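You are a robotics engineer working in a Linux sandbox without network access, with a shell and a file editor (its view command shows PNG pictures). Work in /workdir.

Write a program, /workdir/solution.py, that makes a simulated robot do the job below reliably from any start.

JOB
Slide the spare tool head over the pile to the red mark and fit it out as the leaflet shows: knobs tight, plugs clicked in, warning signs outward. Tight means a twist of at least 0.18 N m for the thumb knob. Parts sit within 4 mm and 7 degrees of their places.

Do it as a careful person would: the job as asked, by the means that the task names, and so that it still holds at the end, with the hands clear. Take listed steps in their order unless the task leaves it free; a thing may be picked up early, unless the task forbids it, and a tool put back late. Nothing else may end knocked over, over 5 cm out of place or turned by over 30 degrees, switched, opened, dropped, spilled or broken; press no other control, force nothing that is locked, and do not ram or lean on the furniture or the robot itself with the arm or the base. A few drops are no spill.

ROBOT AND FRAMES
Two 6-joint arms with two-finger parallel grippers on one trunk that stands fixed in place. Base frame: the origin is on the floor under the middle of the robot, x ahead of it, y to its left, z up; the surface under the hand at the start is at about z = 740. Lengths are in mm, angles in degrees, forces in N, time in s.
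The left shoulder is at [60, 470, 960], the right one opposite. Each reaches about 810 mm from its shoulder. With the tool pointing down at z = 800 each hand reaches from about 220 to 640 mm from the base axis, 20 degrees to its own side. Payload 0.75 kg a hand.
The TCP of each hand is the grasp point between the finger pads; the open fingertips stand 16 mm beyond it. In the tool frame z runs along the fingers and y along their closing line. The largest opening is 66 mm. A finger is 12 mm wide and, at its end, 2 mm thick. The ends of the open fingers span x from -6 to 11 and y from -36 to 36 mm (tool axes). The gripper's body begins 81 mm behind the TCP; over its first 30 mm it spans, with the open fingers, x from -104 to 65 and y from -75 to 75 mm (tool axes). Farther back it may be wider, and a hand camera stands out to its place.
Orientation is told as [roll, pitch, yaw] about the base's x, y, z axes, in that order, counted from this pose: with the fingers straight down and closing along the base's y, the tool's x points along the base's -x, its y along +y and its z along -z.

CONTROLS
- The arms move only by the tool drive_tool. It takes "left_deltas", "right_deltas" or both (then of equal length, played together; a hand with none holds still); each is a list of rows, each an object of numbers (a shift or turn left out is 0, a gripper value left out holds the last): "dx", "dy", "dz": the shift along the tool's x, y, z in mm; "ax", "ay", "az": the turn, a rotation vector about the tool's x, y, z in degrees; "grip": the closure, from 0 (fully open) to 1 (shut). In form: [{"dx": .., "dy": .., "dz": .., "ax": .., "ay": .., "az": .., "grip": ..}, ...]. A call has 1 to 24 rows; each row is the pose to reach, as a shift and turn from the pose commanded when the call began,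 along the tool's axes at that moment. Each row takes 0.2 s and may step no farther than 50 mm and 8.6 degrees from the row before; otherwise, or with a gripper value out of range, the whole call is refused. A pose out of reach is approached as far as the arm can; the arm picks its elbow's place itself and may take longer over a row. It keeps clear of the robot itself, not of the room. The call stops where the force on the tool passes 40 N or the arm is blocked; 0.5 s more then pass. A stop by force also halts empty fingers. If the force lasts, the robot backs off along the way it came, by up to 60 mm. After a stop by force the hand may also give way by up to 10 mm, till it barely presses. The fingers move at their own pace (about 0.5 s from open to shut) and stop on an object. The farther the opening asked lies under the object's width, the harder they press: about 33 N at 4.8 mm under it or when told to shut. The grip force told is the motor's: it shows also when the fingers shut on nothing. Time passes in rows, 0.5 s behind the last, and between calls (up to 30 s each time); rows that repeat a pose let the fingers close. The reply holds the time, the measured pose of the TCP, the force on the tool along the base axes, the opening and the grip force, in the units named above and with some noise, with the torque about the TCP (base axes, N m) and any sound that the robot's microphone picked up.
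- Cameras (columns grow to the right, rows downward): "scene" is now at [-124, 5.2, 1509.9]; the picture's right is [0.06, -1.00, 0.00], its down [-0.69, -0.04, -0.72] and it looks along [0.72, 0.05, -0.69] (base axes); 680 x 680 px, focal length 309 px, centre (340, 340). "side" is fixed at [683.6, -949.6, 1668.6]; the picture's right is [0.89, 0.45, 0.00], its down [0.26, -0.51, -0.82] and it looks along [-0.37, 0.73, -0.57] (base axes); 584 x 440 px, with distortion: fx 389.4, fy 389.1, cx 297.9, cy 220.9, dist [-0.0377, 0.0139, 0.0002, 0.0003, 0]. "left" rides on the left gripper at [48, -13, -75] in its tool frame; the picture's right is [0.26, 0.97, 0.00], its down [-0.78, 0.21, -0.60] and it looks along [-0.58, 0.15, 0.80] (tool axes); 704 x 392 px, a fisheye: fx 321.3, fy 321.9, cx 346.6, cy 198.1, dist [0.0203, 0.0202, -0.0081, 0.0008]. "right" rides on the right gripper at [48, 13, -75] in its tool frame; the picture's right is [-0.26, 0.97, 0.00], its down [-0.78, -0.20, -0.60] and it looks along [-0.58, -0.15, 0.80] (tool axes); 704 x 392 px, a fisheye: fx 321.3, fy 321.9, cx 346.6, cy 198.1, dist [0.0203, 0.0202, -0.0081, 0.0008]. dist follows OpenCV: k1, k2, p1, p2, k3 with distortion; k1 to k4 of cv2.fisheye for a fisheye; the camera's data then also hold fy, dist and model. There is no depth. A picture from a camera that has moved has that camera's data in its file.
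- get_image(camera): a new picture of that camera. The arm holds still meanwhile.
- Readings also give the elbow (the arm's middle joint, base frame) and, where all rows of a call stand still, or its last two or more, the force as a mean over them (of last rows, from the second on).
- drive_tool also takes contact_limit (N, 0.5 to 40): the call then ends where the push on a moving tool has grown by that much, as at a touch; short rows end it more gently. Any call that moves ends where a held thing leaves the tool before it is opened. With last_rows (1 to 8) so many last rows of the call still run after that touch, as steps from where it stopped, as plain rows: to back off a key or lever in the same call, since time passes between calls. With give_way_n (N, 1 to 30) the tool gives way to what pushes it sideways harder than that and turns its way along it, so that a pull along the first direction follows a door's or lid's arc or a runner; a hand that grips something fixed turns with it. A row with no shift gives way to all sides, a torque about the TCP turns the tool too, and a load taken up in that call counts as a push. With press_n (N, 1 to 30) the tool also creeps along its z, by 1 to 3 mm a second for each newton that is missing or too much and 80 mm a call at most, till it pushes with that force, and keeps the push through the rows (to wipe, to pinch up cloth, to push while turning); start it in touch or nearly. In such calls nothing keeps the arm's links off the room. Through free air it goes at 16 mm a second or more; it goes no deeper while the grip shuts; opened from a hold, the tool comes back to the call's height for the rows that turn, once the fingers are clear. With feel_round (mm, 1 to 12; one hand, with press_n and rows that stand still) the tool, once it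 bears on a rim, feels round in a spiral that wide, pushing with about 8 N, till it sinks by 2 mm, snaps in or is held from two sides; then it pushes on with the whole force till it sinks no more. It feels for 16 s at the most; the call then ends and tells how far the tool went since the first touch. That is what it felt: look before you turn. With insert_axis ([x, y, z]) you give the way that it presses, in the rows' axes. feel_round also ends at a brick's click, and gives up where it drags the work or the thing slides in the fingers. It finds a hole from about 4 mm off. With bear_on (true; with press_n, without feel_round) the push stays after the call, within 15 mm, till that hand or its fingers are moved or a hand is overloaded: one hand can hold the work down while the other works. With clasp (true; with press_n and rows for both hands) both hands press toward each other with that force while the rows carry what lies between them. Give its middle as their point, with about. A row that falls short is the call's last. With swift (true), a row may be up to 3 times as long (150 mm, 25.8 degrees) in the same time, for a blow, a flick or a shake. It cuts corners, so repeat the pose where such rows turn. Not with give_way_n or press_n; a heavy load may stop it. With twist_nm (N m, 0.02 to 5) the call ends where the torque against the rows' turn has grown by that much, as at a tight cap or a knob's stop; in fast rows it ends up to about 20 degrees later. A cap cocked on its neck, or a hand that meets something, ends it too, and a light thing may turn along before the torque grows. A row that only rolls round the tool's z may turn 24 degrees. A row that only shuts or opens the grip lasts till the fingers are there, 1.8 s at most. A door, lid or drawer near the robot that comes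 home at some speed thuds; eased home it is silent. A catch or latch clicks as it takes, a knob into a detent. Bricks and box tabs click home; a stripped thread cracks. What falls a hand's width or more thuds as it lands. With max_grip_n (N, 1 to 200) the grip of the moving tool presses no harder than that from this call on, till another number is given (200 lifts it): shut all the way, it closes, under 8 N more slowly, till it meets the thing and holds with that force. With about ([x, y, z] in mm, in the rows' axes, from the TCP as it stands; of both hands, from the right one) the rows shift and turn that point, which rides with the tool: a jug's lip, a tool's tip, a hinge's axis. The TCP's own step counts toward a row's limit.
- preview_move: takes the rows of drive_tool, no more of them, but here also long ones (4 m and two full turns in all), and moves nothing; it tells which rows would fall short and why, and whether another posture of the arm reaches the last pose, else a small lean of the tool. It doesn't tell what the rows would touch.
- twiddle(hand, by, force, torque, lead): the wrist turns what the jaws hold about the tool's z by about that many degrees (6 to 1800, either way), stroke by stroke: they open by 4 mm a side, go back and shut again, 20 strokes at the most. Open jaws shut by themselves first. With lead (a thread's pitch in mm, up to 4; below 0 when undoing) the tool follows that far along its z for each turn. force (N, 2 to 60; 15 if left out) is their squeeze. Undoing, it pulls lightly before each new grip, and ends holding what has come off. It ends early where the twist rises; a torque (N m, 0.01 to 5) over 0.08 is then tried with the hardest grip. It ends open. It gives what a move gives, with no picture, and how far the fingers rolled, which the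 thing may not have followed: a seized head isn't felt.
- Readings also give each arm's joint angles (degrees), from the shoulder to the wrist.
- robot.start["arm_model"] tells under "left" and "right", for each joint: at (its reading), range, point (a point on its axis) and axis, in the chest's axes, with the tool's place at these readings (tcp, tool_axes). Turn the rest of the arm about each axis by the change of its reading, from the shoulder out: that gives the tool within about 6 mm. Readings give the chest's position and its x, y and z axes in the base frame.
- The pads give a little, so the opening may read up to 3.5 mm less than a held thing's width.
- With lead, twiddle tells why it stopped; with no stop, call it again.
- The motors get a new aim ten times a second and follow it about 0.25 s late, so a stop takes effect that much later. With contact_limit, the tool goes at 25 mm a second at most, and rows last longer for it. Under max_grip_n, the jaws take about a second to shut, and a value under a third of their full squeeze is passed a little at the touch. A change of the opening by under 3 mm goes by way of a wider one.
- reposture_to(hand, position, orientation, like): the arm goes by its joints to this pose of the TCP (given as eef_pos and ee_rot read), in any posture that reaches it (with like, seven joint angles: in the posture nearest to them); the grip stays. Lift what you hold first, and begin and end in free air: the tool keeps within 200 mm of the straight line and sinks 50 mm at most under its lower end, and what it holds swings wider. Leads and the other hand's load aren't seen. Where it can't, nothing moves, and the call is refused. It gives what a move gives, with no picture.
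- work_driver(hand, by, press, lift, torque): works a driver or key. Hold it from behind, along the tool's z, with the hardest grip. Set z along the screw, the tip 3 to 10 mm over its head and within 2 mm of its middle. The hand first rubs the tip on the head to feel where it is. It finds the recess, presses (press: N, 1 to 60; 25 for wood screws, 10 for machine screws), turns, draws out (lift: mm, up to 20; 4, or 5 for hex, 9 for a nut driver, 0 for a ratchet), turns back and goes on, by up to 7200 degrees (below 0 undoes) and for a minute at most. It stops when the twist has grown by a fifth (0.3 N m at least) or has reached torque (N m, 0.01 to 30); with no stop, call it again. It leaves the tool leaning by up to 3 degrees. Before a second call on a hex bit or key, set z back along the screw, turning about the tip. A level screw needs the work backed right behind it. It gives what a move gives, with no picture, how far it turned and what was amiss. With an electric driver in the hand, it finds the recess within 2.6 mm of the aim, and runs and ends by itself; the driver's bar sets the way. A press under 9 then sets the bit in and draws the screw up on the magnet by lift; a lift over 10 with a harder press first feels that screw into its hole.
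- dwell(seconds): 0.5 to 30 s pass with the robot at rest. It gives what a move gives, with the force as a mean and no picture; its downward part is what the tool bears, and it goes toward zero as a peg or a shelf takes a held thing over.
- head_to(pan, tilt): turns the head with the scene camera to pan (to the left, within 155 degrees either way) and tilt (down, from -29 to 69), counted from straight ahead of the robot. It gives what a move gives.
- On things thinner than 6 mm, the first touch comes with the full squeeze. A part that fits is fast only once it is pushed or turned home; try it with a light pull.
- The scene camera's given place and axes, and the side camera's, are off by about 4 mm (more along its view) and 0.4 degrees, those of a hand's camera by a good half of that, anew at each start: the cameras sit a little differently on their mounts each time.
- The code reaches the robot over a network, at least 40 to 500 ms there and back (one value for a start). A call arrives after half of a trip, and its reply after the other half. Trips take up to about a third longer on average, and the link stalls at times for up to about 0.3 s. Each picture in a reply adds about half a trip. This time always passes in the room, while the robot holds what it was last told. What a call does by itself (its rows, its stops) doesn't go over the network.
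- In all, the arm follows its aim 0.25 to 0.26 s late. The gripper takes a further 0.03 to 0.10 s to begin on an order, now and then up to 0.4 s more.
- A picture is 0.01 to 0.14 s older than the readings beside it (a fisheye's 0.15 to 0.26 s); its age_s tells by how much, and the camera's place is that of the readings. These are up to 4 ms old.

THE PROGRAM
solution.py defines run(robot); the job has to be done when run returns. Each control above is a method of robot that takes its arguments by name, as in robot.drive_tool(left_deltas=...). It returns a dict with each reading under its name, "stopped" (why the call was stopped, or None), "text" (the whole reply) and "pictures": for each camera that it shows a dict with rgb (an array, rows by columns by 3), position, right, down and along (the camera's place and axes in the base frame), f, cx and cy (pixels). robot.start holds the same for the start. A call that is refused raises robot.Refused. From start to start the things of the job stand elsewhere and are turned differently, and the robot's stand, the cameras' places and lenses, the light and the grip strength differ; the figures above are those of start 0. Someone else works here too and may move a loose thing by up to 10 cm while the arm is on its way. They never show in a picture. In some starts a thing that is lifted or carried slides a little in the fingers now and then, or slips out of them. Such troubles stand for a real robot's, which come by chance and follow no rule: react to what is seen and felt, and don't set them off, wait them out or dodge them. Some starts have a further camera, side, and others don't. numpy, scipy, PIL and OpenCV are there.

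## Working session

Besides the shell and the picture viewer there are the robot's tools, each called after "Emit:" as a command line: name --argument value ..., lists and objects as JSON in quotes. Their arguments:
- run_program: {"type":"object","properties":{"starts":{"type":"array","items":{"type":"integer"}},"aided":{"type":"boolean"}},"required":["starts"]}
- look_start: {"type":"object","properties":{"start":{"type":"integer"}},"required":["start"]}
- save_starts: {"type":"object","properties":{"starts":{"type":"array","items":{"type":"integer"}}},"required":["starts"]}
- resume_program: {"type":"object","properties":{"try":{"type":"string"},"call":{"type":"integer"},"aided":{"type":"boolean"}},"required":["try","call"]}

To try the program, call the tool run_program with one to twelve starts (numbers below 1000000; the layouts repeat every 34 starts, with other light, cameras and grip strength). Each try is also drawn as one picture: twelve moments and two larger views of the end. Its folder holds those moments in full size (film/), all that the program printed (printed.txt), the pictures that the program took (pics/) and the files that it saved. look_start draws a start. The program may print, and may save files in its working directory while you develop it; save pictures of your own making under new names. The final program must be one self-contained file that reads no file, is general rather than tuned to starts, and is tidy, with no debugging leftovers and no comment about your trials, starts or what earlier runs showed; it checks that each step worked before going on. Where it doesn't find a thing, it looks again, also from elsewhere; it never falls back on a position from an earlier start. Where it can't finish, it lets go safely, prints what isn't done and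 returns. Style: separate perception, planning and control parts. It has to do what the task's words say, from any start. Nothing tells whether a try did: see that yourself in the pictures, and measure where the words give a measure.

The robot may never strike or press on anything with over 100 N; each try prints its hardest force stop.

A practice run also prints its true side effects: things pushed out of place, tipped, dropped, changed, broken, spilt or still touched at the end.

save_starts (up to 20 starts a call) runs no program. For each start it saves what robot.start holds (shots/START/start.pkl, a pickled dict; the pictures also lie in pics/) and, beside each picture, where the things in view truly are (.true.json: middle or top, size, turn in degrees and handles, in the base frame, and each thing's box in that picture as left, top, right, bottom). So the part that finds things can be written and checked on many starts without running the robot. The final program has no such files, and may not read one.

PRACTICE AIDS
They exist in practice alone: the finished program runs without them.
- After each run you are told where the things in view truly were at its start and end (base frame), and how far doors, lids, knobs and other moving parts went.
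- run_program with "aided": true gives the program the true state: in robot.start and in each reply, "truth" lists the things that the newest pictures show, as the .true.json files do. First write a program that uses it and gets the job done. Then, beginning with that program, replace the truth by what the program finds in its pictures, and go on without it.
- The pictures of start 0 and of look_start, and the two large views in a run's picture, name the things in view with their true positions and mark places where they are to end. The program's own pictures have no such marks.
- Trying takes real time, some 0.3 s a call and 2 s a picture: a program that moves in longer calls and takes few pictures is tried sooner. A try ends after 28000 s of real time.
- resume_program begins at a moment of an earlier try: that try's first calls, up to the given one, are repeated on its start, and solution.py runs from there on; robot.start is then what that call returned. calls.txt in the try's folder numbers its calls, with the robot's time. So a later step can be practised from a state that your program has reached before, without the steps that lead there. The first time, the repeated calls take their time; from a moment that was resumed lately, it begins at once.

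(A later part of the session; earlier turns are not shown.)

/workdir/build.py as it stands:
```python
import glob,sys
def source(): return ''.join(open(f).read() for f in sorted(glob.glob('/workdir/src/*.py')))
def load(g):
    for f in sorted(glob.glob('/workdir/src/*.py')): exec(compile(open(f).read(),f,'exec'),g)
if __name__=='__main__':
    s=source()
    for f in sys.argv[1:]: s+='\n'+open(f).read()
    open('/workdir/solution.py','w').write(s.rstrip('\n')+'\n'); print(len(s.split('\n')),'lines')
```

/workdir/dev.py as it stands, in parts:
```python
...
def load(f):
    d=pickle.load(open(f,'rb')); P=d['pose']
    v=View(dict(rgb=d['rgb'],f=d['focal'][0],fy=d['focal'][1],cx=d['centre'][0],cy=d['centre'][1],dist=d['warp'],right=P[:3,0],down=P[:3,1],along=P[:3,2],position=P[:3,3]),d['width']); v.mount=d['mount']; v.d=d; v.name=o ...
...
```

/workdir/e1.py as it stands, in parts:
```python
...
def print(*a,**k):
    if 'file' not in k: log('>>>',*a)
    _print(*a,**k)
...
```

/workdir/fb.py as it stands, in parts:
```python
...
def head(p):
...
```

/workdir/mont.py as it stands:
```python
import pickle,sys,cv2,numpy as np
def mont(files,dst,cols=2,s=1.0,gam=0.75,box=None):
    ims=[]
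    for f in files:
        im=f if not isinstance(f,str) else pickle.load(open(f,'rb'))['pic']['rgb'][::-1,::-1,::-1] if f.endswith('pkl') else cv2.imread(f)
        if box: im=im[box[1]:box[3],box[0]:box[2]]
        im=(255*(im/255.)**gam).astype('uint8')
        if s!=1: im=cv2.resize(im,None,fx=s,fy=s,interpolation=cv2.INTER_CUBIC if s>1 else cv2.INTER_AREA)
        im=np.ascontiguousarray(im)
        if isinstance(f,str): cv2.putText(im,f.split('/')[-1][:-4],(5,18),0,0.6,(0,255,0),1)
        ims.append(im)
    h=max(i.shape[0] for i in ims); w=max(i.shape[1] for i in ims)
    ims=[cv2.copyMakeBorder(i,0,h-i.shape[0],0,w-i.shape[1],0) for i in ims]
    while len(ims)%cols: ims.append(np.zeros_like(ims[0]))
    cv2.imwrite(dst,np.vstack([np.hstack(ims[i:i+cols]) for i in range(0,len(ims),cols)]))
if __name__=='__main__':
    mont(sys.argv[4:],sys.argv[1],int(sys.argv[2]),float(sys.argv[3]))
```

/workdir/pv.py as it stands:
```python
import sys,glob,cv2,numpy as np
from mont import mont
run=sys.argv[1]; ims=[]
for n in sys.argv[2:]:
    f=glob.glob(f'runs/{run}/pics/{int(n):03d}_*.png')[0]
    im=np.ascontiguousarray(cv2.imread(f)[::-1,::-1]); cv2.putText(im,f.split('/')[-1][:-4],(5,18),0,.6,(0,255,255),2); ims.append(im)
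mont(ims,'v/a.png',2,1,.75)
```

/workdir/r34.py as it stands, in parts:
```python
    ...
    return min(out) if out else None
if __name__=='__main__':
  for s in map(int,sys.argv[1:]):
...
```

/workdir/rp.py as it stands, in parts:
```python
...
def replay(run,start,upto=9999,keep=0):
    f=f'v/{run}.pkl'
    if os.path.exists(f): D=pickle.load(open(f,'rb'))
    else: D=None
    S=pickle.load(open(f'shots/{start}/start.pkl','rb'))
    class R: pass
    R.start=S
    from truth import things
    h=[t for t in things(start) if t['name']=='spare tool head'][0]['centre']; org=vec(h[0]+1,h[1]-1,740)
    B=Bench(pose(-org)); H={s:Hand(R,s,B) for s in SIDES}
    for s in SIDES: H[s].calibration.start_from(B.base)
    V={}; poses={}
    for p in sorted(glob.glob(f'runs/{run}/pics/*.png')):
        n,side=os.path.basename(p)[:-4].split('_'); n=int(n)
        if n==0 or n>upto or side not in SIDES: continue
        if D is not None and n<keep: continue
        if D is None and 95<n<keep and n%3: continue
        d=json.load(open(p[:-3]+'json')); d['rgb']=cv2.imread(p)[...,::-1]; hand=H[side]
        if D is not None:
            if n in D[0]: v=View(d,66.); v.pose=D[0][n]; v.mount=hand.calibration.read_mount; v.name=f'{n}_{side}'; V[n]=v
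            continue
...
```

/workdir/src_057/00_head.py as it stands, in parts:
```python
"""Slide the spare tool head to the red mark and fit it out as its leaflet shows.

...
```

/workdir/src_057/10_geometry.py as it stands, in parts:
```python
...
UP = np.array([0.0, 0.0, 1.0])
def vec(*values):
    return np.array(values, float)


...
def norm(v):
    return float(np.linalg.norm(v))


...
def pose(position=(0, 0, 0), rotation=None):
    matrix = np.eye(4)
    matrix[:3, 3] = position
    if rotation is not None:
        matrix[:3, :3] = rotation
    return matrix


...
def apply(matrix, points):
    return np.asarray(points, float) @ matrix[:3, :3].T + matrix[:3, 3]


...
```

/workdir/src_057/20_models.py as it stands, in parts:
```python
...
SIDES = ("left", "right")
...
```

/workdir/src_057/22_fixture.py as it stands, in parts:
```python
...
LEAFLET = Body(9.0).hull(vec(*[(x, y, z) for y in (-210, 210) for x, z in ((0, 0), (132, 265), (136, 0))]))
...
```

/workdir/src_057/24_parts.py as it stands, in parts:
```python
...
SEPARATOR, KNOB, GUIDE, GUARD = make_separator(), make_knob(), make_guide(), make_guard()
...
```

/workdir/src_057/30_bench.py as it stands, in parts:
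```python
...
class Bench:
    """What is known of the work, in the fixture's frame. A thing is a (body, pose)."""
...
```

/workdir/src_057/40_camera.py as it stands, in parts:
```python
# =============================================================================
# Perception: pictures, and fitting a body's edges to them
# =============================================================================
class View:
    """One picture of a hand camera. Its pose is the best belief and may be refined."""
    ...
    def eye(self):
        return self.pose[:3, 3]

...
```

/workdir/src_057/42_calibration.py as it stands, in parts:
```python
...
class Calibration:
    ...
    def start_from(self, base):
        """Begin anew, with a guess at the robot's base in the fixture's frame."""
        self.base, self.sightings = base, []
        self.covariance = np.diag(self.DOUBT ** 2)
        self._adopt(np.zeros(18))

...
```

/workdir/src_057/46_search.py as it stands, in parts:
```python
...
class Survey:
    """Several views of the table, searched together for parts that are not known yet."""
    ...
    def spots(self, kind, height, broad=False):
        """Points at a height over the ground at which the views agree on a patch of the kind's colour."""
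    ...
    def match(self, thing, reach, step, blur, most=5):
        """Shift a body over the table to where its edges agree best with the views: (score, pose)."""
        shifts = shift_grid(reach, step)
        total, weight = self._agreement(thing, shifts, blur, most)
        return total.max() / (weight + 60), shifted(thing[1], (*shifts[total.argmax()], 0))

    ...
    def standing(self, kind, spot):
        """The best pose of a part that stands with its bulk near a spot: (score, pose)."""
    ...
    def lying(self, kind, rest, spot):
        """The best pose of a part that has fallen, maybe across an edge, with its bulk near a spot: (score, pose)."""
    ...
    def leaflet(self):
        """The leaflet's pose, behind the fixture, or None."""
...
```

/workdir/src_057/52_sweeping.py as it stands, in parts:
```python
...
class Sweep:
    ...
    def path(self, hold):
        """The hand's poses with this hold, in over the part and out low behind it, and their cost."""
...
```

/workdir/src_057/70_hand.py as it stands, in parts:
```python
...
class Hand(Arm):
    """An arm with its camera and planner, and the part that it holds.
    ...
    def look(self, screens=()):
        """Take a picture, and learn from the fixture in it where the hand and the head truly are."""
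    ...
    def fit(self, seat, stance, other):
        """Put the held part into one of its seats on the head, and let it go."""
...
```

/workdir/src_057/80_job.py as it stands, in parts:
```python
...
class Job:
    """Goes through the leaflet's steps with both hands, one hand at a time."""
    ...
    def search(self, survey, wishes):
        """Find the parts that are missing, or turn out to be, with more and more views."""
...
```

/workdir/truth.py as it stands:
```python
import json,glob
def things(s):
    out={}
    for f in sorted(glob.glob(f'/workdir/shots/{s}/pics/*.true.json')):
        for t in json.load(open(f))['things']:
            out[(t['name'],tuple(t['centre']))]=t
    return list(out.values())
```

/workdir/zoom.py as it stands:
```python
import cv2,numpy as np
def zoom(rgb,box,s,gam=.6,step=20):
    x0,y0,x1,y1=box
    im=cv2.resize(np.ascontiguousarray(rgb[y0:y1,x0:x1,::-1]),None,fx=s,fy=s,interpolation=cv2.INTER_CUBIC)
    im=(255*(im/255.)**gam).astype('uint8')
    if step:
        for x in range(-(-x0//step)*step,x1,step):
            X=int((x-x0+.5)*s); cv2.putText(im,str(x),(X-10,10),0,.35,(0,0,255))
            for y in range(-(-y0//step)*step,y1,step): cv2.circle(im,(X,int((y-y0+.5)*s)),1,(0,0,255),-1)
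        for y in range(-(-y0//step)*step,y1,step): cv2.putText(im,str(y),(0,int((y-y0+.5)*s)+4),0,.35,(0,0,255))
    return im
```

```bash
cd /workdir; cat dev.py; cat r36.py; cat src/44_parts_seen.py; cat src/30_bench.py
```

```text
import build,pickle,os,sys,time,glob,json
build.load(globals())
from zoom import zoom
from mont import mont
np.set_printoptions(suppress=True,precision=2,linewidth=170)
R0=np.diag([-1.,1,-1])
def cap(f):
    d=pickle.load(open(f,'rb')); v=View(d['pic']); v.state=d['state']; v.side=d['side']; v.truth=d.get('truth'); v.width=v.state[v.side+'_width']
    v.rtool=pose(v.state[v.side+'_eef_pos'],Rotation.from_euler('xyz',v.state[v.side+'_ee_rot'],degrees=True).as_matrix()@R0)
    v.mount=inverse(v.rtool)@v.read_pose; v.name=os.path.basename(f)[:-4]
    return v
def overlay(v,sets,box=(0,0,704,392),s=2,gam=.7,flip=True,step=0):
    box=[int(b) for b in box]; box=[max(box[0],0),max(box[1],0),min(box[2],704),min(box[3],392)]
    im=zoom(v.rgb,box,s,gam,step)
    for P,c in zip(sets,[(0,255,0),(255,0,255),(0,0,255),(255,255,0),(0,255,255)]*9):
        for u in (v.project(P) if P.shape[-1]==3 else P): cv2.circle(im,tuple(((u-box[:2]+.5)*s*16-8).astype(int)),int(12 if s<3 else 16 if s<5 else 28),c,-1,cv2.LINE_AA,4)
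    return np.ascontiguousarray(im[::-1,::-1]) if flip else im
def around(v,P,m=15):
    u=v.project(P); return (*(u.min(0)-m),*(u.max(0)+m))
def sheet(ims,dst='v/a.png',cols=2): mont(ims,dst,cols,1,1)
def load(f):
    d=pickle.load(open(f,'rb')); P=d['pose']
    v=View(dict(rgb=d['rgb'],f=d['focal'][0],fy=d['focal'][1],cx=d['centre'][0],cy=d['centre'][1],dist=d['warp'],right=P[:3,0],down=P[:3,1],along=P[:3,2],position=P[:3,3]),d['width']); v.mount=d['mount']; v.d=d; v.name=os.path.basename(f)[:-4]; return v
def caps(run,pat=''): return [load(f) for f in sorted(glob.glob(f'runs/{run}*/cap/*{pat}*.pkl'))]
BYNAME={k.name:k for k in KINDS}
def show(run,nums,s=1,cols=2,box=None,head=-40,dst='v/a.png',fix=True):
    ims=[]
    for v in caps(run):
        if int(v.name[:3]) not in nums: continue
        sets=[np.zeros((0,3))]*2
        th=[(BYNAME[v.d['kind']].body,v.d['where'])] if 'kind' in v.d else []
        if fix: sets=[visible_edges(v,[(HEAD,pose((0,head,0)))],v.fingers()+th)[0],visible_edges(v,[(FRAME,np.eye(4)),(RACKS,np.eye(4))],v.fingers()+th+[(HEAD,pose((0,head,0)))])[0]]
        if th: sets.append(visible_edges(v,th,v.fingers())[0])
        im=overlay(v,sets,box or (0,0,704,392),s=s); cv2.putText(im,v.name,(5,18),0,.6,(0,255,255),2); ims.append(im)
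    sheet(ims,dst,cols)
from r34 import *
B,P=state(33,4); k=NOZZLE; p=B.loose(k)[0]; B.loose(k)[1].pose=pose((250,400,0))
print(PINCH,FINGERTIP)
for yaw in (90,-90):
  p.pose=lie(k,(-100,20,0),yaw); p.pose=shifted(p.pose,(-90.3-apply(p.pose,k.skin)[:,0].max(),0,0))
  s=Delivery(P,p).start[0]; print(s.lift, p.pose[:3,3])
  for g in range(84,96):
    out=[]
    for i in range(36):
        T=s.tools[g,i]
        if s.strains[g,i]<np.inf and 15<angle_between(T[:3,2],-UP)<65 and T[0,2]>0:
            sk=apply(T,finger_skins(52))
            out.append(f"{angle_between(T[:3,2],-UP):.0f}/{heading(-T[:2,0]):.0f}: fl {sk[:,2].min()+1:.1f} fx {clearance(sk,B.fixture(),12,-np.inf):.1f} sep {clearance(sk,B.part_things(p),12,-np.inf):.1f} palm {s.planner.room(T,52,s.things)[1]:.0f}")
    if out: print(g,' | '.join(out))


# =============================================================================
# Perception: the pose of a part that is roughly known
# =============================================================================

def fit_thing(view, thing, screens, freedom, pivot, trials=()):
    """Fit a body's pose to the view, starting also from the likeliest of some trial twists.

    Returns the pose and its fit.
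    """
    body, where = thing
    starts = [where]
    points, tangents = visible_edges(view, [thing], screens)
    if len(trials) and len(points) >= 8:
        motions = np.array([nudged(np.eye(4), twist, pivot) for twist in trials])
        turns = np.swapaxes(motions[:, :3, :3], 1, 2)
        pixels, normals = edge_normals(view, points @ turns + motions[:, None, :3, 3], tangents @ turns)
        scores = edge_agreement(view, pixels, normals, 1.2).mean(1)
        while len(starts) < 4:
            best = scores.argmax()
            starts.append(motions[best] @ where)
            scores[np.linalg.norm(pixels - pixels[best], axis=2).mean(1) < 4] = -1
    found = []
    for start in starts:
        for reaches in ((4, 3, 2), (2, 1.5, 1.5)):
            fit = fit_edges(view, *visible_edges(view, [(body, start)], screens), pivot, freedom, reaches)
            start = fit.motion @ start
        found.append((start, fit))
    merits = [fit.support * min(1.0, fit.count / 60) + 0.06 * (k == 0) for k, (_, fit) in enumerate(found)]
    return found[int(np.argmax(merits))]


def twist_grid(*axes):
    """All sums of steps along some twists, each given as (twist of one step, steps either way)."""
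    ranges = [[k * np.asarray(twist, float) for k in range(-count, count + 1)] for twist, count in axes]
    return np.array([sum(steps) for steps in itertools.product(*ranges)])


def fit_standing(view, part, screens, doubt):
    """The pose of a part that rests on something, within doubt mm of where it is believed.

    A part that stands is taken to stand square, unless it is seen to lean or to hang on an edge.
    """
    x, y, z, roll, pitch, yaw = np.eye(6)
    shifts, screens = [(x * doubt / 3, 5), (y * doubt / 3, 5)], screens + view.fingers()

    def fitted(rise, tilt, axes):
        freedom = np.diag([doubt, doubt, rise, tilt, tilt, 3.0 if part.shows_yaw else 0.01])
        trials = twist_grid(*shifts, *axes, *[(4 * yaw, 1)] * part.shows_yaw)
        return fit_thing(view, part.thing, screens, freedom, part.middle, trials)

    if not part.upright:
        return fitted(1.0, 2.0, [])
    where, fit = fitted(0.4, 0.5, [])
    if fit.support < 0.5 and part.kind.clicks:
        perched = fitted(2.0, 4.0, [(2.5 * z, 1), (5 * roll, 1), (5 * pitch, 1)])
        if perched[1].support > fit.support + 0.12:
            return perched
    return nudged(part.pose, twist_between(part.pose, where) * (1, 1, 0, 0, 0, 1), part.pose[:3, 3]), fit


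ALONG_PADS = vec(1, 0, 1, 0, 1, 0)      # the tool's twists by which a part slides or swings between the fingers


def fit_held(view, tool, body, hold, screens, free=1.0):
    """The pose in a tool's frame of a body between its fingers. free marks the twists to be fitted, if not all."""
    axes = np.kron(np.eye(2), tool[:3, :3]) * free
    freedom = axes @ np.diag([2, 0.5, 2, 2, 5, 2])
    for slide, swing in ((3, 3), (7, 9)):
        trials = twist_grid((1.2 * axes[:, 0], slide), (1.5 * axes[:, 2], slide), (3 * axes[:, 4], swing))
        where, fit = fit_thing(view, (body, tool @ hold), screens + view.fingers(), freedom, apply(tool, PINCH),
                               np.unique(trials, axis=0))
        if fit.support > 0.5:
            break
    return inverse(tool) @ where, fit


def fit_offered(view, part, tool, screens, doubt):
    """The pose of a part that the other hand holds out: within doubt mm of where it is believed, or else swung."""
    shifts, swing = np.eye(6)[:3], np.r_[0, 0, 0, tool[:3, 1]]
    fits = []
    for axes in ([(doubt / 3 * step, 4) for step in shifts], [(2.5 * step, 4) for step in shifts] + [(4 * swing, 5)]):
        if not fits or fits[0][1].support < 0.55:
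            fits.append(fit_thing(view, part.thing, screens + view.fingers(), np.diag([doubt] * 3 + [2.0] * 3),
                                  part.middle, twist_grid(*axes)))
    return fits[-1] if fits[-1][1].support > fits[0][1].support + 0.15 else fits[0]


def fit_seated(view, part, screens):
    """The pose of a part in or over its seat."""
    _, _, z, roll, _, yaw = np.eye(6)
    freedom = np.diag([0.6, 0.6, 4, 2, 2, 0.01 if part.kind.round else 3.0])
    axes = [(1.5 * z, 8)] + [(4 * yaw, 2)] * (not part.kind.round) + [(4.5 * roll, 2)] * (part.kind is GUARD)
    pivot = apply(part.pose, part.kind.tip)
    return fit_thing(view, part.thing, screens + view.fingers(), freedom, pivot, twist_grid(*axes))


def head_error(view, bench):
    """How far the head lies along its rails from where it is believed, gauged against the frame; or None."""
    things, along, errors = bench.things(), np.eye(6)[1], []
    for thing in things[:2]:
        screens = [other for other in things if other is not thing] + view.fingers()
        where, fit = fit_thing(view, thing, screens, np.diag(0.01 + 3 * along), HANDLE, twist_grid((along, 3)))
        if fit.support < 0.5 or fit.count < 100:
            return None
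        errors.append(where[1, 3] - thing[1][1, 3])
    return errors[0] - errors[1]


class Part:
    """One part, with the best belief of its pose."""

    def __init__(self, kind, where):
        self.kind, self.pose = kind, where
        self.seat = None            # the number of its place, once it is fitted
        self.fast = False           # whether it has clicked in, or been turned tight
        self.mishaps = {side: np.zeros(len(kind.grasps)) for side in SIDES}     # by hand and grasp

    @property
    def thing(self):
        return self.kind.body, self.pose

    @property
    def middle(self):
        return apply(self.pose, self.kind.middle)

    @property
    def upright(self):
        return bool(self.pose[2, 2] > 0.97)

    @property
    def shows_yaw(self):
        return bool(not self.kind.round or abs(self.pose[2, 2]) < 0.97)


class Bench:
    """What is known of the work, in the fixture's frame. A thing is a (body, pose)."""

    def __init__(self, base):
        self.base = base            # the robot's base
        self.head = np.eye(4)
        self.leaflet = LEAFLET_ROOM, np.eye(4)
        self.parts = []

    def fixture(self):
        return [(HEAD, self.head), (FRAME, np.eye(4)), (RACKS, np.eye(4))]

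    def part_things(self, *but):
        return [part.thing for part in self.parts if part not in but]

    def things(self, *but):
        return self.fixture() + self.part_things(*but)

    def grounded(self, points, highest=np.inf):
        """The points, moved onto what a loose part can rest on there: the table, the racks and the like."""
        points = points * (1, 1, 0)
        for body, where in self.fixture():
            for corners in body.hull_corners[:2]:
                low, high = apply(where, [corners.min(0), corners.max(0)])
                over = ((points > low) & (points < high))[..., :2].all(-1)
                points[over & (points[..., 2] < high[2]) & (high[2] < highest), 2] = high[2]
        return points

    def depth(self, kind, where):
        """How far a part's foot is under the ground about it, as in a hole or a slot."""
        skin = apply(where, kind.skin)
        foot = skin[skin[:, 2] < skin[:, 2].min() + 0.2].mean(0, keepdims=True)
        return (self.grounded(foot) - foot)[0, 2]

    def settled(self, kind, where, steepest):
        """The pose, lowered and tilted by up to some angle, at which a part rests on the ground."""
        skin, ahead = apply(where, kind.skin), heading(where[:3, 2])
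        centre, highest = skin.mean(0), skin[:, 2].min() + 30       # what rises higher is a wall to it
        tilts = [0 * UP]
        if np.ptp(self.grounded(skin, highest)[:, 2]) > 0:
            tilts += [angle * rot_z(ahead + aside)[:, 0]
                      for angle in range(5, steepest + 1, 5) for aside in range(0, 360, 45)]
        points = (skin - centre) @ Rotation.from_rotvec(tilts, degrees=True).as_matrix().swapaxes(1, 2) + centre
        lifts = (self.grounded(points, highest) - points)[..., 2].max(1)
        least = (lifts + 0.03 * np.linalg.norm(tilts, axis=1)).argmin()
        return nudged(where, np.r_[lifts[least] * UP, tilts[least]], centre)

    def ground(self, spacing):
        x, y = np.meshgrid(np.arange(*TABLE_XS, spacing), np.arange(*TABLE_YS, spacing), indexing="ij")
        return self.grounded(np.stack([x, y, 0.0 * x], -1))

    def move_head(self, distance):
        """The head has moved along its rails, and the fitted parts with it."""
        self.head = shifted(self.head, (0, distance, 0))
        for part in self.parts:
            if part.seat is not None:
                part.pose = shifted(part.pose, (0, distance, 0))

    @property
    def head_miss(self):
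        """What the head has to move along y to stand at the mark."""
        return -TRAVEL - self.head[1, 3]

    def seat(self, kind, number):
        return self.head @ kind.seats[number]

    def loose(self, kind):
        return [part for part in self.parts if part.kind is kind and part.seat is None]

    def slack(self, kinds):
        """The parts of these kinds that are in their seats, but have still to be turned or pressed home."""
        return [part for part in self.parts
                if part.kind in kinds and part.kind.bite and part.seat is not None and not part.fast]

    def missing(self, kind):
        return len(kind.seats) - sum(part.kind is kind for part in self.parts)

    def free_seats(self, kind):
        taken = [part.seat for part in self.parts if part.kind is kind]
        return [number for number in range(len(kind.seats)) if number not in taken]
```

```bash
cd /workdir; cat > r38.py <<'EOF'
from dev import *
from truth import things
def replay(run,start):
    f=f'v/{run}.pkl'
    S=pickle.load(open(f'shots/{start}/start.pkl','rb'))
    class R: pass
    R.start=S
    h=[t for t in things(start) if t['name']=='spare tool head'][0]['centre']; org=vec(h[0]+1,h[1]-1,740)
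    B=Bench(pose(-org)); H={s:Hand(R,s,B) for s in SIDES}
    for s in SIDES: H[s].calibration.start_from(B.base)
    poses={}
    for p in sorted(glob.glob(f'runs/{run}/pics/*.png')):
        n,side=os.path.basename(p)[:-4].split('_'); n=int(n)
        if n==0 or n>450 or side not in SIDES: continue
        if 150<n<320 and n%3: continue
        d=json.load(open(p[:-3]+'json')); d['rgb']=cv2.imread(p)[...,::-1]; hand=H[side]
        class RR:
            @staticmethod
            def get_image(camera): return {'pictures':{side:d}}
        hand.robot=RR
        if n>SL and B.head[1,3]>-20: B.head=pose((0,-40,0))
        v=hand.look(); poses[n]=(v.pose,side,v.fit and v.fit.support,B.head.copy())
    pickle.dump((poses,org,{s:H[s].calibration.seen_mount for s in SIDES}),open(f,'wb'))
    print([(n,p[2] and round(p[2],2)) for n,p in poses.items()])
if __name__=='__main__':
    SL=int(sys.argv[3]); replay(sys.argv[1],int(sys.argv[2]))
EOF
cat src/40_camera.py | sed -n 1,110p; ls runs/057_start686/pics | grep png | tr '\n' ' ' | cut -c1-700; python pv.py 057_start686 121 123 125 128 130 132 135 145; (time python r38.py 057_start685 685 90) > a.txt 2>&1 & (time python r38.py 057_start686 686 136) > b.txt 2>&1; wait; cat a.txt b.txt
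```

```text
# =============================================================================
# Perception: pictures, and fitting a body's edges to them
# =============================================================================

class View:
    """One picture of a hand camera. Its pose is the best belief and may be refined."""

    def __init__(self, picture, width=0.0):
        self.width = width              # the hand's opening
        self.mount = np.eye(4)          # the camera in the tool's frame
        self.rgb = np.ascontiguousarray(picture["rgb"])
        self.focal = vec(picture["f"], picture["fy"])
        self.centre = vec(picture["cx"], picture["cy"])
        self.warp = np.array(picture["dist"], float)
        u, _, vt = np.linalg.svd(np.c_[picture["right"], picture["down"], picture["along"]])
        self.read_pose = pose(picture["position"], u @ vt)
        self.pose = self.read_pose.copy()
        self.tone = np.log(cv2.GaussianBlur(self.rgb.astype(np.float32), (0, 0), 0.7) + 20)
        self.size = vec(self.rgb.shape[1], self.rgb.shape[0])
        self._grain, self._light = {}, None

    @property
    def light(self):
        if self._light is None:
            self._light = (self.rgb.astype(np.float32) / 255) ** 2.2
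        return self._light

    def thrift(self):
        """Free the memory of what can be worked out again."""
        self._grain, self._light = {}, None

    @property
    def eye(self):
        return self.pose[:3, 3]

    @property
    def tool(self):
        return self.pose @ inverse(self.mount)

    def fingers(self):
        return fingers_at(self.tool, self.width)

    def _bend(self, angle):
        a2, k = angle * angle, self.warp
        return 1 + a2 * (k[0] + a2 * (k[1] + a2 * (k[2] + a2 * k[3])))

    def project(self, points):
        local = (points - self.eye) @ self.pose[:3, :3]
        radius = np.hypot(local[..., 0], local[..., 1]) + 1e-9
        angle = np.minimum(np.arctan2(radius, local[..., 2]), 1.6)
        gain = angle * self._bend(angle) / radius
        return self.centre + self.focal * local[..., :2] * gain[..., None]

    def rays(self, pixels):
        flat = (np.asarray(pixels, float) - self.centre) / self.focal
        radius = np.linalg.norm(flat, axis=-1, keepdims=True) + 1e-9
        angle = radius
        for _ in range(6):
            angle = radius / self._bend(angle)
        local = np.concatenate([flat / radius * np.sin(angle), np.cos(angle)], -1)
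        return local @ self.pose[:3, :3].T

    def on_level(self, pixels, z):
        rays = self.rays(pixels)
        return self.eye + rays * ((z - self.eye[2]) / np.minimum(rays[..., 2:], -1e-3))

    def shows(self, pixels, border=4):
        inside = ((pixels > border) & (pixels < self.size - 1 - border)).all(-1)
        return inside & (np.linalg.norm(pixels - self.centre, axis=-1) < 352 - border)

    def grain(self, blur):
        """Edge direction (as a doubled angle) per pixel, saturating with contrast, in bytes about 128."""
        if blur not in self._grain:
            gx = cv2.Sobel(self.tone, cv2.CV_32F, 1, 0, scale=1 / 8)
            gy = cv2.Sobel(self.tone, cv2.CV_32F, 0, 1, scale=1 / 8)
            xx, xy, yy = (gx * gx).mean(2), (gx * gy).mean(2), (gy * gy).mean(2)
            field = np.dstack([xx - yy, 2 * xy]) / (xx + yy + 0.03 ** 2)[..., None]
            field = cv2.GaussianBlur(field, (0, 0), blur) if blur else field
            self._grain[blur] = (field * 127 + 128.5).astype(np.uint8)
        return self._grain[blur]


def sample(image, pixels):
    """Bilinear samples of an image at an array of pixels of any shape."""
    flat = pixels.reshape(-1, 2).astype(np.float32)
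    padded = np.zeros((-(-len(flat) // 1024) * 1024, 2), np.float32)
    padded[:len(flat)] = flat
    out = cv2.remap(image, padded.reshape(-1, 1024, 2), None, cv2.INTER_LINEAR,
                    borderMode=cv2.BORDER_REPLICATE)
    return out.reshape(len(padded), -1)[:len(flat)].reshape(pixels.shape[:-1] + (-1,))


def hidden(eye, points, things, grow):
    """Which points lie behind any of the things, a list of (body, pose)."""
    mask = np.zeros(len(points), bool)
    for body, where in things:
        back = inverse(where)
        mask |= body.hides(apply(back, eye), apply(back, points), grow)
    return mask


def depth_image(view, things, coarseness=3):
    """For each pixel, how far the view reaches before it meets one of the things, a little grown."""
    pixels = np.stack(np.meshgrid(*[np.arange((coarseness - 1) / 2, size, coarseness) for size in view.size]), -1)
    rays = view.rays(pixels.reshape(-1, 2))
    depth = np.full(len(rays), 5000.0)
    for body, where in things:
        eye, local = apply(inverse(where), view.eye), rays @ where[:3, :3]
        near = np.linalg.norm(np.cross(local, body.middle - eye), axis=1) < body.radius + 2
000_left.png 000_right.png 000_scene.png 000_side.png 005_left.png 008_left.png 010_left.png 013_left.png 015_left.png 018_left.png 020_left.png 023_left.png 025_left.png 028_left.png 030_left.png 033_left.png 035_left.png 038_left.png 042_right.png 044_right.png 047_right.png 049_right.png 052_right.png 054_right.png 057_right.png 059_right.png 063_right.png 066_right.png 068_right.png 071_right.png 073_right.png 077_right.png 079_right.png 082_right.png 086_left.png 088_left.png 091_left.png 095_left.png 098_left.png 101_left.png 105_right.png 107_right.png 110_right.png 113_right.png 115_right.png 117_right.png 121_left.png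 123_left.png 125_left.png 128_left.png 130_left.png 132_left.png 
[(5, 0.69), (8, 0.76), (10, 0.71), (13, 0.7), (15, 0.72), (18, 0.75), (20, 0.72), (23, 0.75), (25, 0.74), (28, 0.64), (30, 0.61), (33, 0.71), (35, 0.69), (38, 0.65), (42, 0.74), (44, 0.76), (47, 0.74), (49, 0.69), (52, 0.74), (54, 0.73), (57, 0.55), (59, 0.68), (62, 0.76), (66, 0.71), (68, 0.64), (71, 0.71), (73, 0.62), (79, None), (83, 0.76), (85, 0.72), (89, 0.72), (100, 0.72), (105, None), (107, None), (114, None), (117, 0.45), (121, 0.48), (126, 0.46), (132, 0.57), (135, None), (137, None), (149, None), (153, 0.68), (159, 0.51), (174, 0.53), (189, None), (204, None), (210, None), (213, 0.49), (222, 0.49), (303, 0.66), (320, 0.67), (334, None), (338, 0.53), (340, 0.73), (342, 0.77), (344, 0.66), (346, 0.6), (349, 0.67), (353, 0.68), (355, 0.74), (357, 0.72), (361, 0.74), (364, 0.55), (366, 0.72), (369, 0.72), (371, 0.63), (373, 0.64), (378, 0.53), (380, None), (384, None), (387, 0.65), (401, None), (405, 0.69), (407, 0.73), (409, 0.64), (411, 0.7), (415, 0.58), (417, 0.73), (421, 0.65), (423, 0.67), (425, 0.66), (429, 0.54), (433, 0.66), (435, 0.65), (437, 0.68), (440, 0.6), (443, 0.67), (445, 0.68), (447, 0.68), (450, None)]

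real	2m8.130s
user	1m56.050s
sys	0m3.320s
[(5, 0.68), (8, 0.76), (10, 0.69), (13, 0.74), (15, 0.71), (18, 0.72), (20, 0.73), (23, 0.72), (25, 0.78), (28, 0.73), (30, 0.76), (33, 0.68), (35, 0.67), (38, 0.63), (42, 0.75), (44, 0.76), (47, 0.75), (49, 0.74), (52, 0.73), (54, 0.74), (57, 0.68), (59, 0.67), (63, 0.67), (66, None), (68, 0.76), (71, 0.56), (73, 0.77), (77, 0.62), (79, 0.68), (82, 0.69), (86, 0.5), (88, 0.74), (91, 0.71), (95, 0.63), (98, 0.71), (101, None), (105, None), (107, 0.76), (110, 0.72), (113, 0.66), (115, 0.73), (117, 0.66), (121, 0.73), (123, 0.71), (125, 0.76), (128, 0.69), (130, None), (132, 0.8), (135, 0.77), (145, 0.77), (149, None), (177, None), (195, 0.5), (225, 0.62), (228, 0.59), (240, 0.67), (249, 0.66), (261, 0.66), (282, 0.64), (291, 0.65), (325, 0.72), (327, 0.77), (330, 0.69), (334, 0.79), (336, 0.72), (338, 0.68), (342, 0.72), (344, None), (347, 0.75), (350, 0.61), (354, 0.73), (356, 0.66), (361, 0.55), (363, 0.63), (368, 0.53), (370, None), (372, None), (384, None), (388, 0.67), (390, 0.68), (392, 0.56), (394, 0.62), (396, None), (398, 0.65), (402, 0.73), (404, 0.65), (406, 0.74), (408, 0.71), (410, 0.67), (413, None), (418, 0.51), (420, None), (427, 0.49), (429, 0.49), (436, 0.51), (438, 0.48), (446, 0.48), (448, None)]

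real	2m8.252s
user	1m55.965s
sys	0m3.368s
```

```bash
cd /workdir; cat > r39.py <<'EOF'
from dev import *
from truth import things
def views(run,start,lo,hi):
    poses,org,mounts=pickle.load(open(f'v/{run}.pkl','rb'))
    V=[]
    for n,(P,side,sup,head) in poses.items():
        if lo<=n<=hi:
            p=f'runs/{run}/pics/{n:03d}_{side}.png'
            d=json.load(open(p[:-3]+'json')); d['rgb']=cv2.imread(p)[...,::-1]
            v=View(d,66.); v.pose=P; v.name=f'{n}_{side}'
            S=pickle.load(open(f'shots/{start}/start.pkl','rb'))
            class R: pass
            R.start=S
            B=Bench(pose(-org)); v.mount=Hand(R,side,B).calibration.read_mount
            V.append(v); H=head
    B.head=H
    return B,V,org
if __name__=='__main__':
  for run,start,spans,knob in (('057_start685',685,((1,74),(338,346),(338,373)),(361,9)),('057_start686',686,((1,74),(1,132),(325,330),(325,356)),(313,-225))):
    for lo,hi in spans:
        B,V,org=views(run,start,lo,hi)
        S=Survey(B,(),V); k=vec(*knob,740)-org
        sp=S.spots(KNOB,19); d=np.linalg.norm((sp-k)[:,:2],axis=1)
        print(start,lo,hi,'spots',len(sp),'rank',d.argmin(),'miss',round(d.min(),1),'standing',[ (round(s,2),(w[:3,3]-k).round(1)) for s,w in [S.standing(KNOB,sp[d.argmin()]),S.standing(KNOB,k+19*UP)]])
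        for rest in KNOB.rests[1:]:
            s,w=S.lying(KNOB,rest,k+19*UP); print('    lying',round(s,2),w[:3,2],apply(w,KNOB.middle)-k)
EOF
time python r39.py
```

```text
685 1 74 spots 66 rank 1 miss 5.1 standing [(np.float64(0.68), array([-0.5,  0.5,  0. ])), (np.float64(0.68), array([-0.5,  0.5,  0. ]))]
    lying 0.3 [0.52 0.83 0.18] [-1.04 -4.04 13.61]
    lying 0.55 [-0.1  -0.14 -0.98] [-1.02 -1.3  16.14]
685 338 346 spots 13 rank 4 miss 230.2 standing [(np.float64(0.12), array([ 47. , 225. ,   9.8])), (np.float64(0.0), array([-12., -12.,   0.]))]
    lying 0.0 [ 0.95 -0.31  0.  ] [-30.62 -24.52  14.86]
    lying 0.0 [ 0.  0. -1.] [-26.   -26.    14.15]
685 338 373 spots 62 rank 0 miss 5.1 standing [(np.float64(0.6), array([-0.5,  0. ,  0. ])), (np.float64(0.6), array([-0.5,  0. ,  0. ]))]
    lying 0.23 [0.94 0.34 0.  ] [-6.05 -2.67 14.86]
    lying 0.43 [-0.   -0.03 -1.  ] [ 1.02 -0.83 14.04]
686 1 74 spots 79 rank 1 miss 7.1 standing [(np.float64(0.62), array([-0.5,  0. ,  0. ])), (np.float64(0.62), array([-0.5,  0. ,  0. ]))]
    lying 0.42 [ 0.16 -0.98 -0.07] [-0.76  2.28 15.72]
    lying 0.42 [-0.16 -0.15 -0.98] [-0.21 -0.79 16.24]
686 1 132 spots 65 rank 1 miss 3.2 standing [(np.float64(0.62), array([ 0. , -0.5,  0. ])), (np.float64(0.62), array([ 0. , -0.5,  0. ]))]
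    lying 0.36 [ 0.11 -0.99 -0.08] [-0.51  2.81 15.75]
    lying 0.48 [ 0.02 -0.18 -0.98] [ 0.4  -0.14 16.03]
686 325 330 spots 41 rank 0 miss 5.1 standing [(np.float64(0.55), array([ 0. , -0.5,  0. ])), (np.float64(0.55), array([ 0. , -0.5,  0. ]))]
    lying 0.44 [ 0.15 -0.99 -0.02] [-0.21  1.3  15.19]
    lying 0.4 [-0.1  -0.11 -0.99] [-0.   -0.49 13.63]
686 325 356 spots 99 rank 0 miss 5.1 standing [(np.float64(0.59), array([ 0. , -0.5,  0. ])), (np.float64(0.59), array([ 0. , -0.5,  0. ]))]
    lying 0.34 [ 0.13 -0.99  0.06] [-0.14  1.8  14.65]
    lying 0.35 [-0.1   0.11 -0.99] [-0.02 -0.53 15.91]
real	1m40.898s
user	2m23.606s
sys	0m4.321s
```

```bash
cd /workdir; cat > r40.py <<'EOF'
from r39 import *
def names(B,org): return [(p.kind.name[:7],tuple(int(x) for x in (p.middle+org).round()),round(float(p.pose[2,2]),1)) for p in B.parts]
def job(B,V,org):
    J=Job.__new__(Job); J.bench=B
    class L:
        def best(s,w): return 0,1.
        def forget(s): pass
    class Bz: side='left'
    J.lookouts={s:L() for s in SIDES}; J.busy=Bz
    it=iter(V)
    def ov(side,w):
        v=next(it); print(' view',v.name,flush=True); return v
    J.overlook=ov
    return J
_find=Survey.find
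def find(s,kind,count,known,*a,**k):
    t=time.time(); r=_find(s,kind,count,known,*a,**k)
    print('  find',kind.name,count,a,[(tuple(int(x) for x in (apply(w,kind.middle)+ORG[0]).round()),round(float(w[2,2]),1),round(s.match((kind.body,w),0,1,.8)[0],2)) for w in r],round(time.time()-t,1),flush=True); return r
Survey.find=find; ORG=[0]
if __name__=='__main__':
    run,start,n0,n1=sys.argv[1],*map(int,sys.argv[2:5])
    B,V,org=views(run,start,1,n0); ORG[0]=org
    B.head=np.eye(4)
    S=Survey(B,(),V); l=S.leaflet()
    if l is not None: B.leaflet=LEAFLET,l
    J=job(B,views(run,start,n0+1,n1)[1] if n1>n0 else [],org)
    try: J.search(S,None)
    except StopIteration: print('out of views')
    print(names(B,org))
    pickle.dump([(p.kind.name,p.pose) for p in B.parts],open(f'v/parts{start}.pkl','wb'))
EOF
export OMP_NUM_THREADS=1 OPENBLAS_NUM_THREADS=1; (timeout 150 python r40.py 057_start685 685 74 74) > a.txt 2>&1 & (timeout 150 python r40.py 057_start686 686 74 92) > b.txt 2>&1; wait; cat a.txt b.txt
```

```text
  find rear guide 2 (False, 0.27) [((495, -330, 777), 1.0, np.float64(0.53)), ((495, -240, 777), 1.0, np.float64(0.52))] 0.8
  find sucker guard 1 (False, 0.27) [((565, -285, 764), 1.0, np.float64(0.72))] 1.0
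  find blower nozzle 2 (False, 0.27) [((308, 0, 763), 1.0, np.float64(0.69)), ((351, 314, 763), 1.0, np.float64(0.37))] 2.2
  find vacuum valve 1 (False, 0.27) [((695, 490, 761), 1.0, np.float64(0.41))] 1.0
  find forwarding sucker 2 (False, 0.27) [((344, 112, 777), 1.0, np.float64(0.54)), ((498, 494, 777), 1.0, np.float64(0.47))] 1.4
  find lifting sucker 2 (False, 0.27) [((298, 358, 777), 1.0, np.float64(0.58)), ((418, 282, 777), 1.0, np.float64(0.51))] 1.1
  find thumb knob 2 (False, 0.27) [((360, 10, 754), 1.0, np.float64(0.68)), ((342, -57, 754), 1.0, np.float64(0.6))] 0.7
  find sheet separator 2 (False, 0.27) [((299, -281, 774), 1.0, np.float64(0.71)), ((414, -367, 774), 1.0, np.float64(0.66))] 1.7
[('rear gu', (495, -330, 777), 1.0), ('rear gu', (495, -240, 777), 1.0), ('sucker ', (565, -285, 764), 1.0), ('blower ', (308, 0, 763), 1.0), ('blower ', (351, 314, 763), 1.0), ('vacuum ', (695, 490, 761), 1.0), ('forward', (344, 112, 777), 1.0), ('forward', (498, 494, 777), 1.0), ('lifting', (298, 358, 777), 1.0), ('lifting', (418, 282, 777), 1.0), ('thumb k', (360, 10, 754), 1.0), ('thumb k', (342, -57, 754), 1.0), ('sheet s', (299, -281, 774), 1.0), ('sheet s', (414, -367, 774), 1.0)]
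  find rear guide 2 (False, 0.27) [((445, -381, 777), 1.0, np.float64(0.52)), ((445, -290, 777), 1.0, np.float64(0.51))] 1.2
  find sucker guard 1 (False, 0.27) [((515, -336, 764), 1.0, np.float64(0.62))] 1.2
  find blower nozzle 2 (False, 0.27) [((310, -101, 763), 1.0, np.float64(0.71)), ((302, -14, 763), 1.0, np.float64(0.71))] 1.3
  find vacuum valve 1 (False, 0.27) [((312, -217, 761), 1.0, np.float64(0.28))] 1.2
  find forwarding sucker 2 (False, 0.27) [((666, 248, 777), 1.0, np.float64(0.44)), ((270, 204, 777), 1.0, np.float64(0.43))] 2.1
  find lifting sucker 2 (False, 0.27) [((268, 38, 777), 1.0, np.float64(0.64)), ((518, 439, 777), 1.0, np.float64(0.56))] 0.8
  find thumb knob 2 (False, 0.27) [((580, -290, 754), 1.0, np.float64(0.61))] 1.2
  find sheet separator 2 (False, 0.27) [((641, -424, 774), 1.0, np.float64(0.63)), ((432, -484, 774), 1.0, np.float64(0.59))] 1.6
 view 77_right
 view 79_right
 view 82_right
  find thumb knob 1 (False, 0.27) [] 1.3
  find thumb knob 1 (True, 0.425) [] 18.1
 view 86_left
 view 88_left
 view 91_left
  find thumb knob 1 (False, 0.27) [] 3.2
  find thumb knob 1 (True, 0.4) [] 17.2
out of views
[('rear gu', (445, -381, 777), 1.0), ('rear gu', (445, -290, 777), 1.0), ('sucker ', (515, -336, 764), 1.0), ('blower ', (310, -101, 763), 1.0), ('blower ', (302, -14, 763), 1.0), ('vacuum ', (312, -217, 761), 1.0), ('forward', (666, 248, 777), 1.0), ('forward', (270, 204, 777), 1.0), ('lifting', (268, 38, 777), 1.0), ('lifting', (518, 439, 777), 1.0), ('thumb k', (580, -290, 754), 1.0), ('sheet s', (641, -424, 774), 1.0), ('sheet s', (432, -484, 774), 1.0)]
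```

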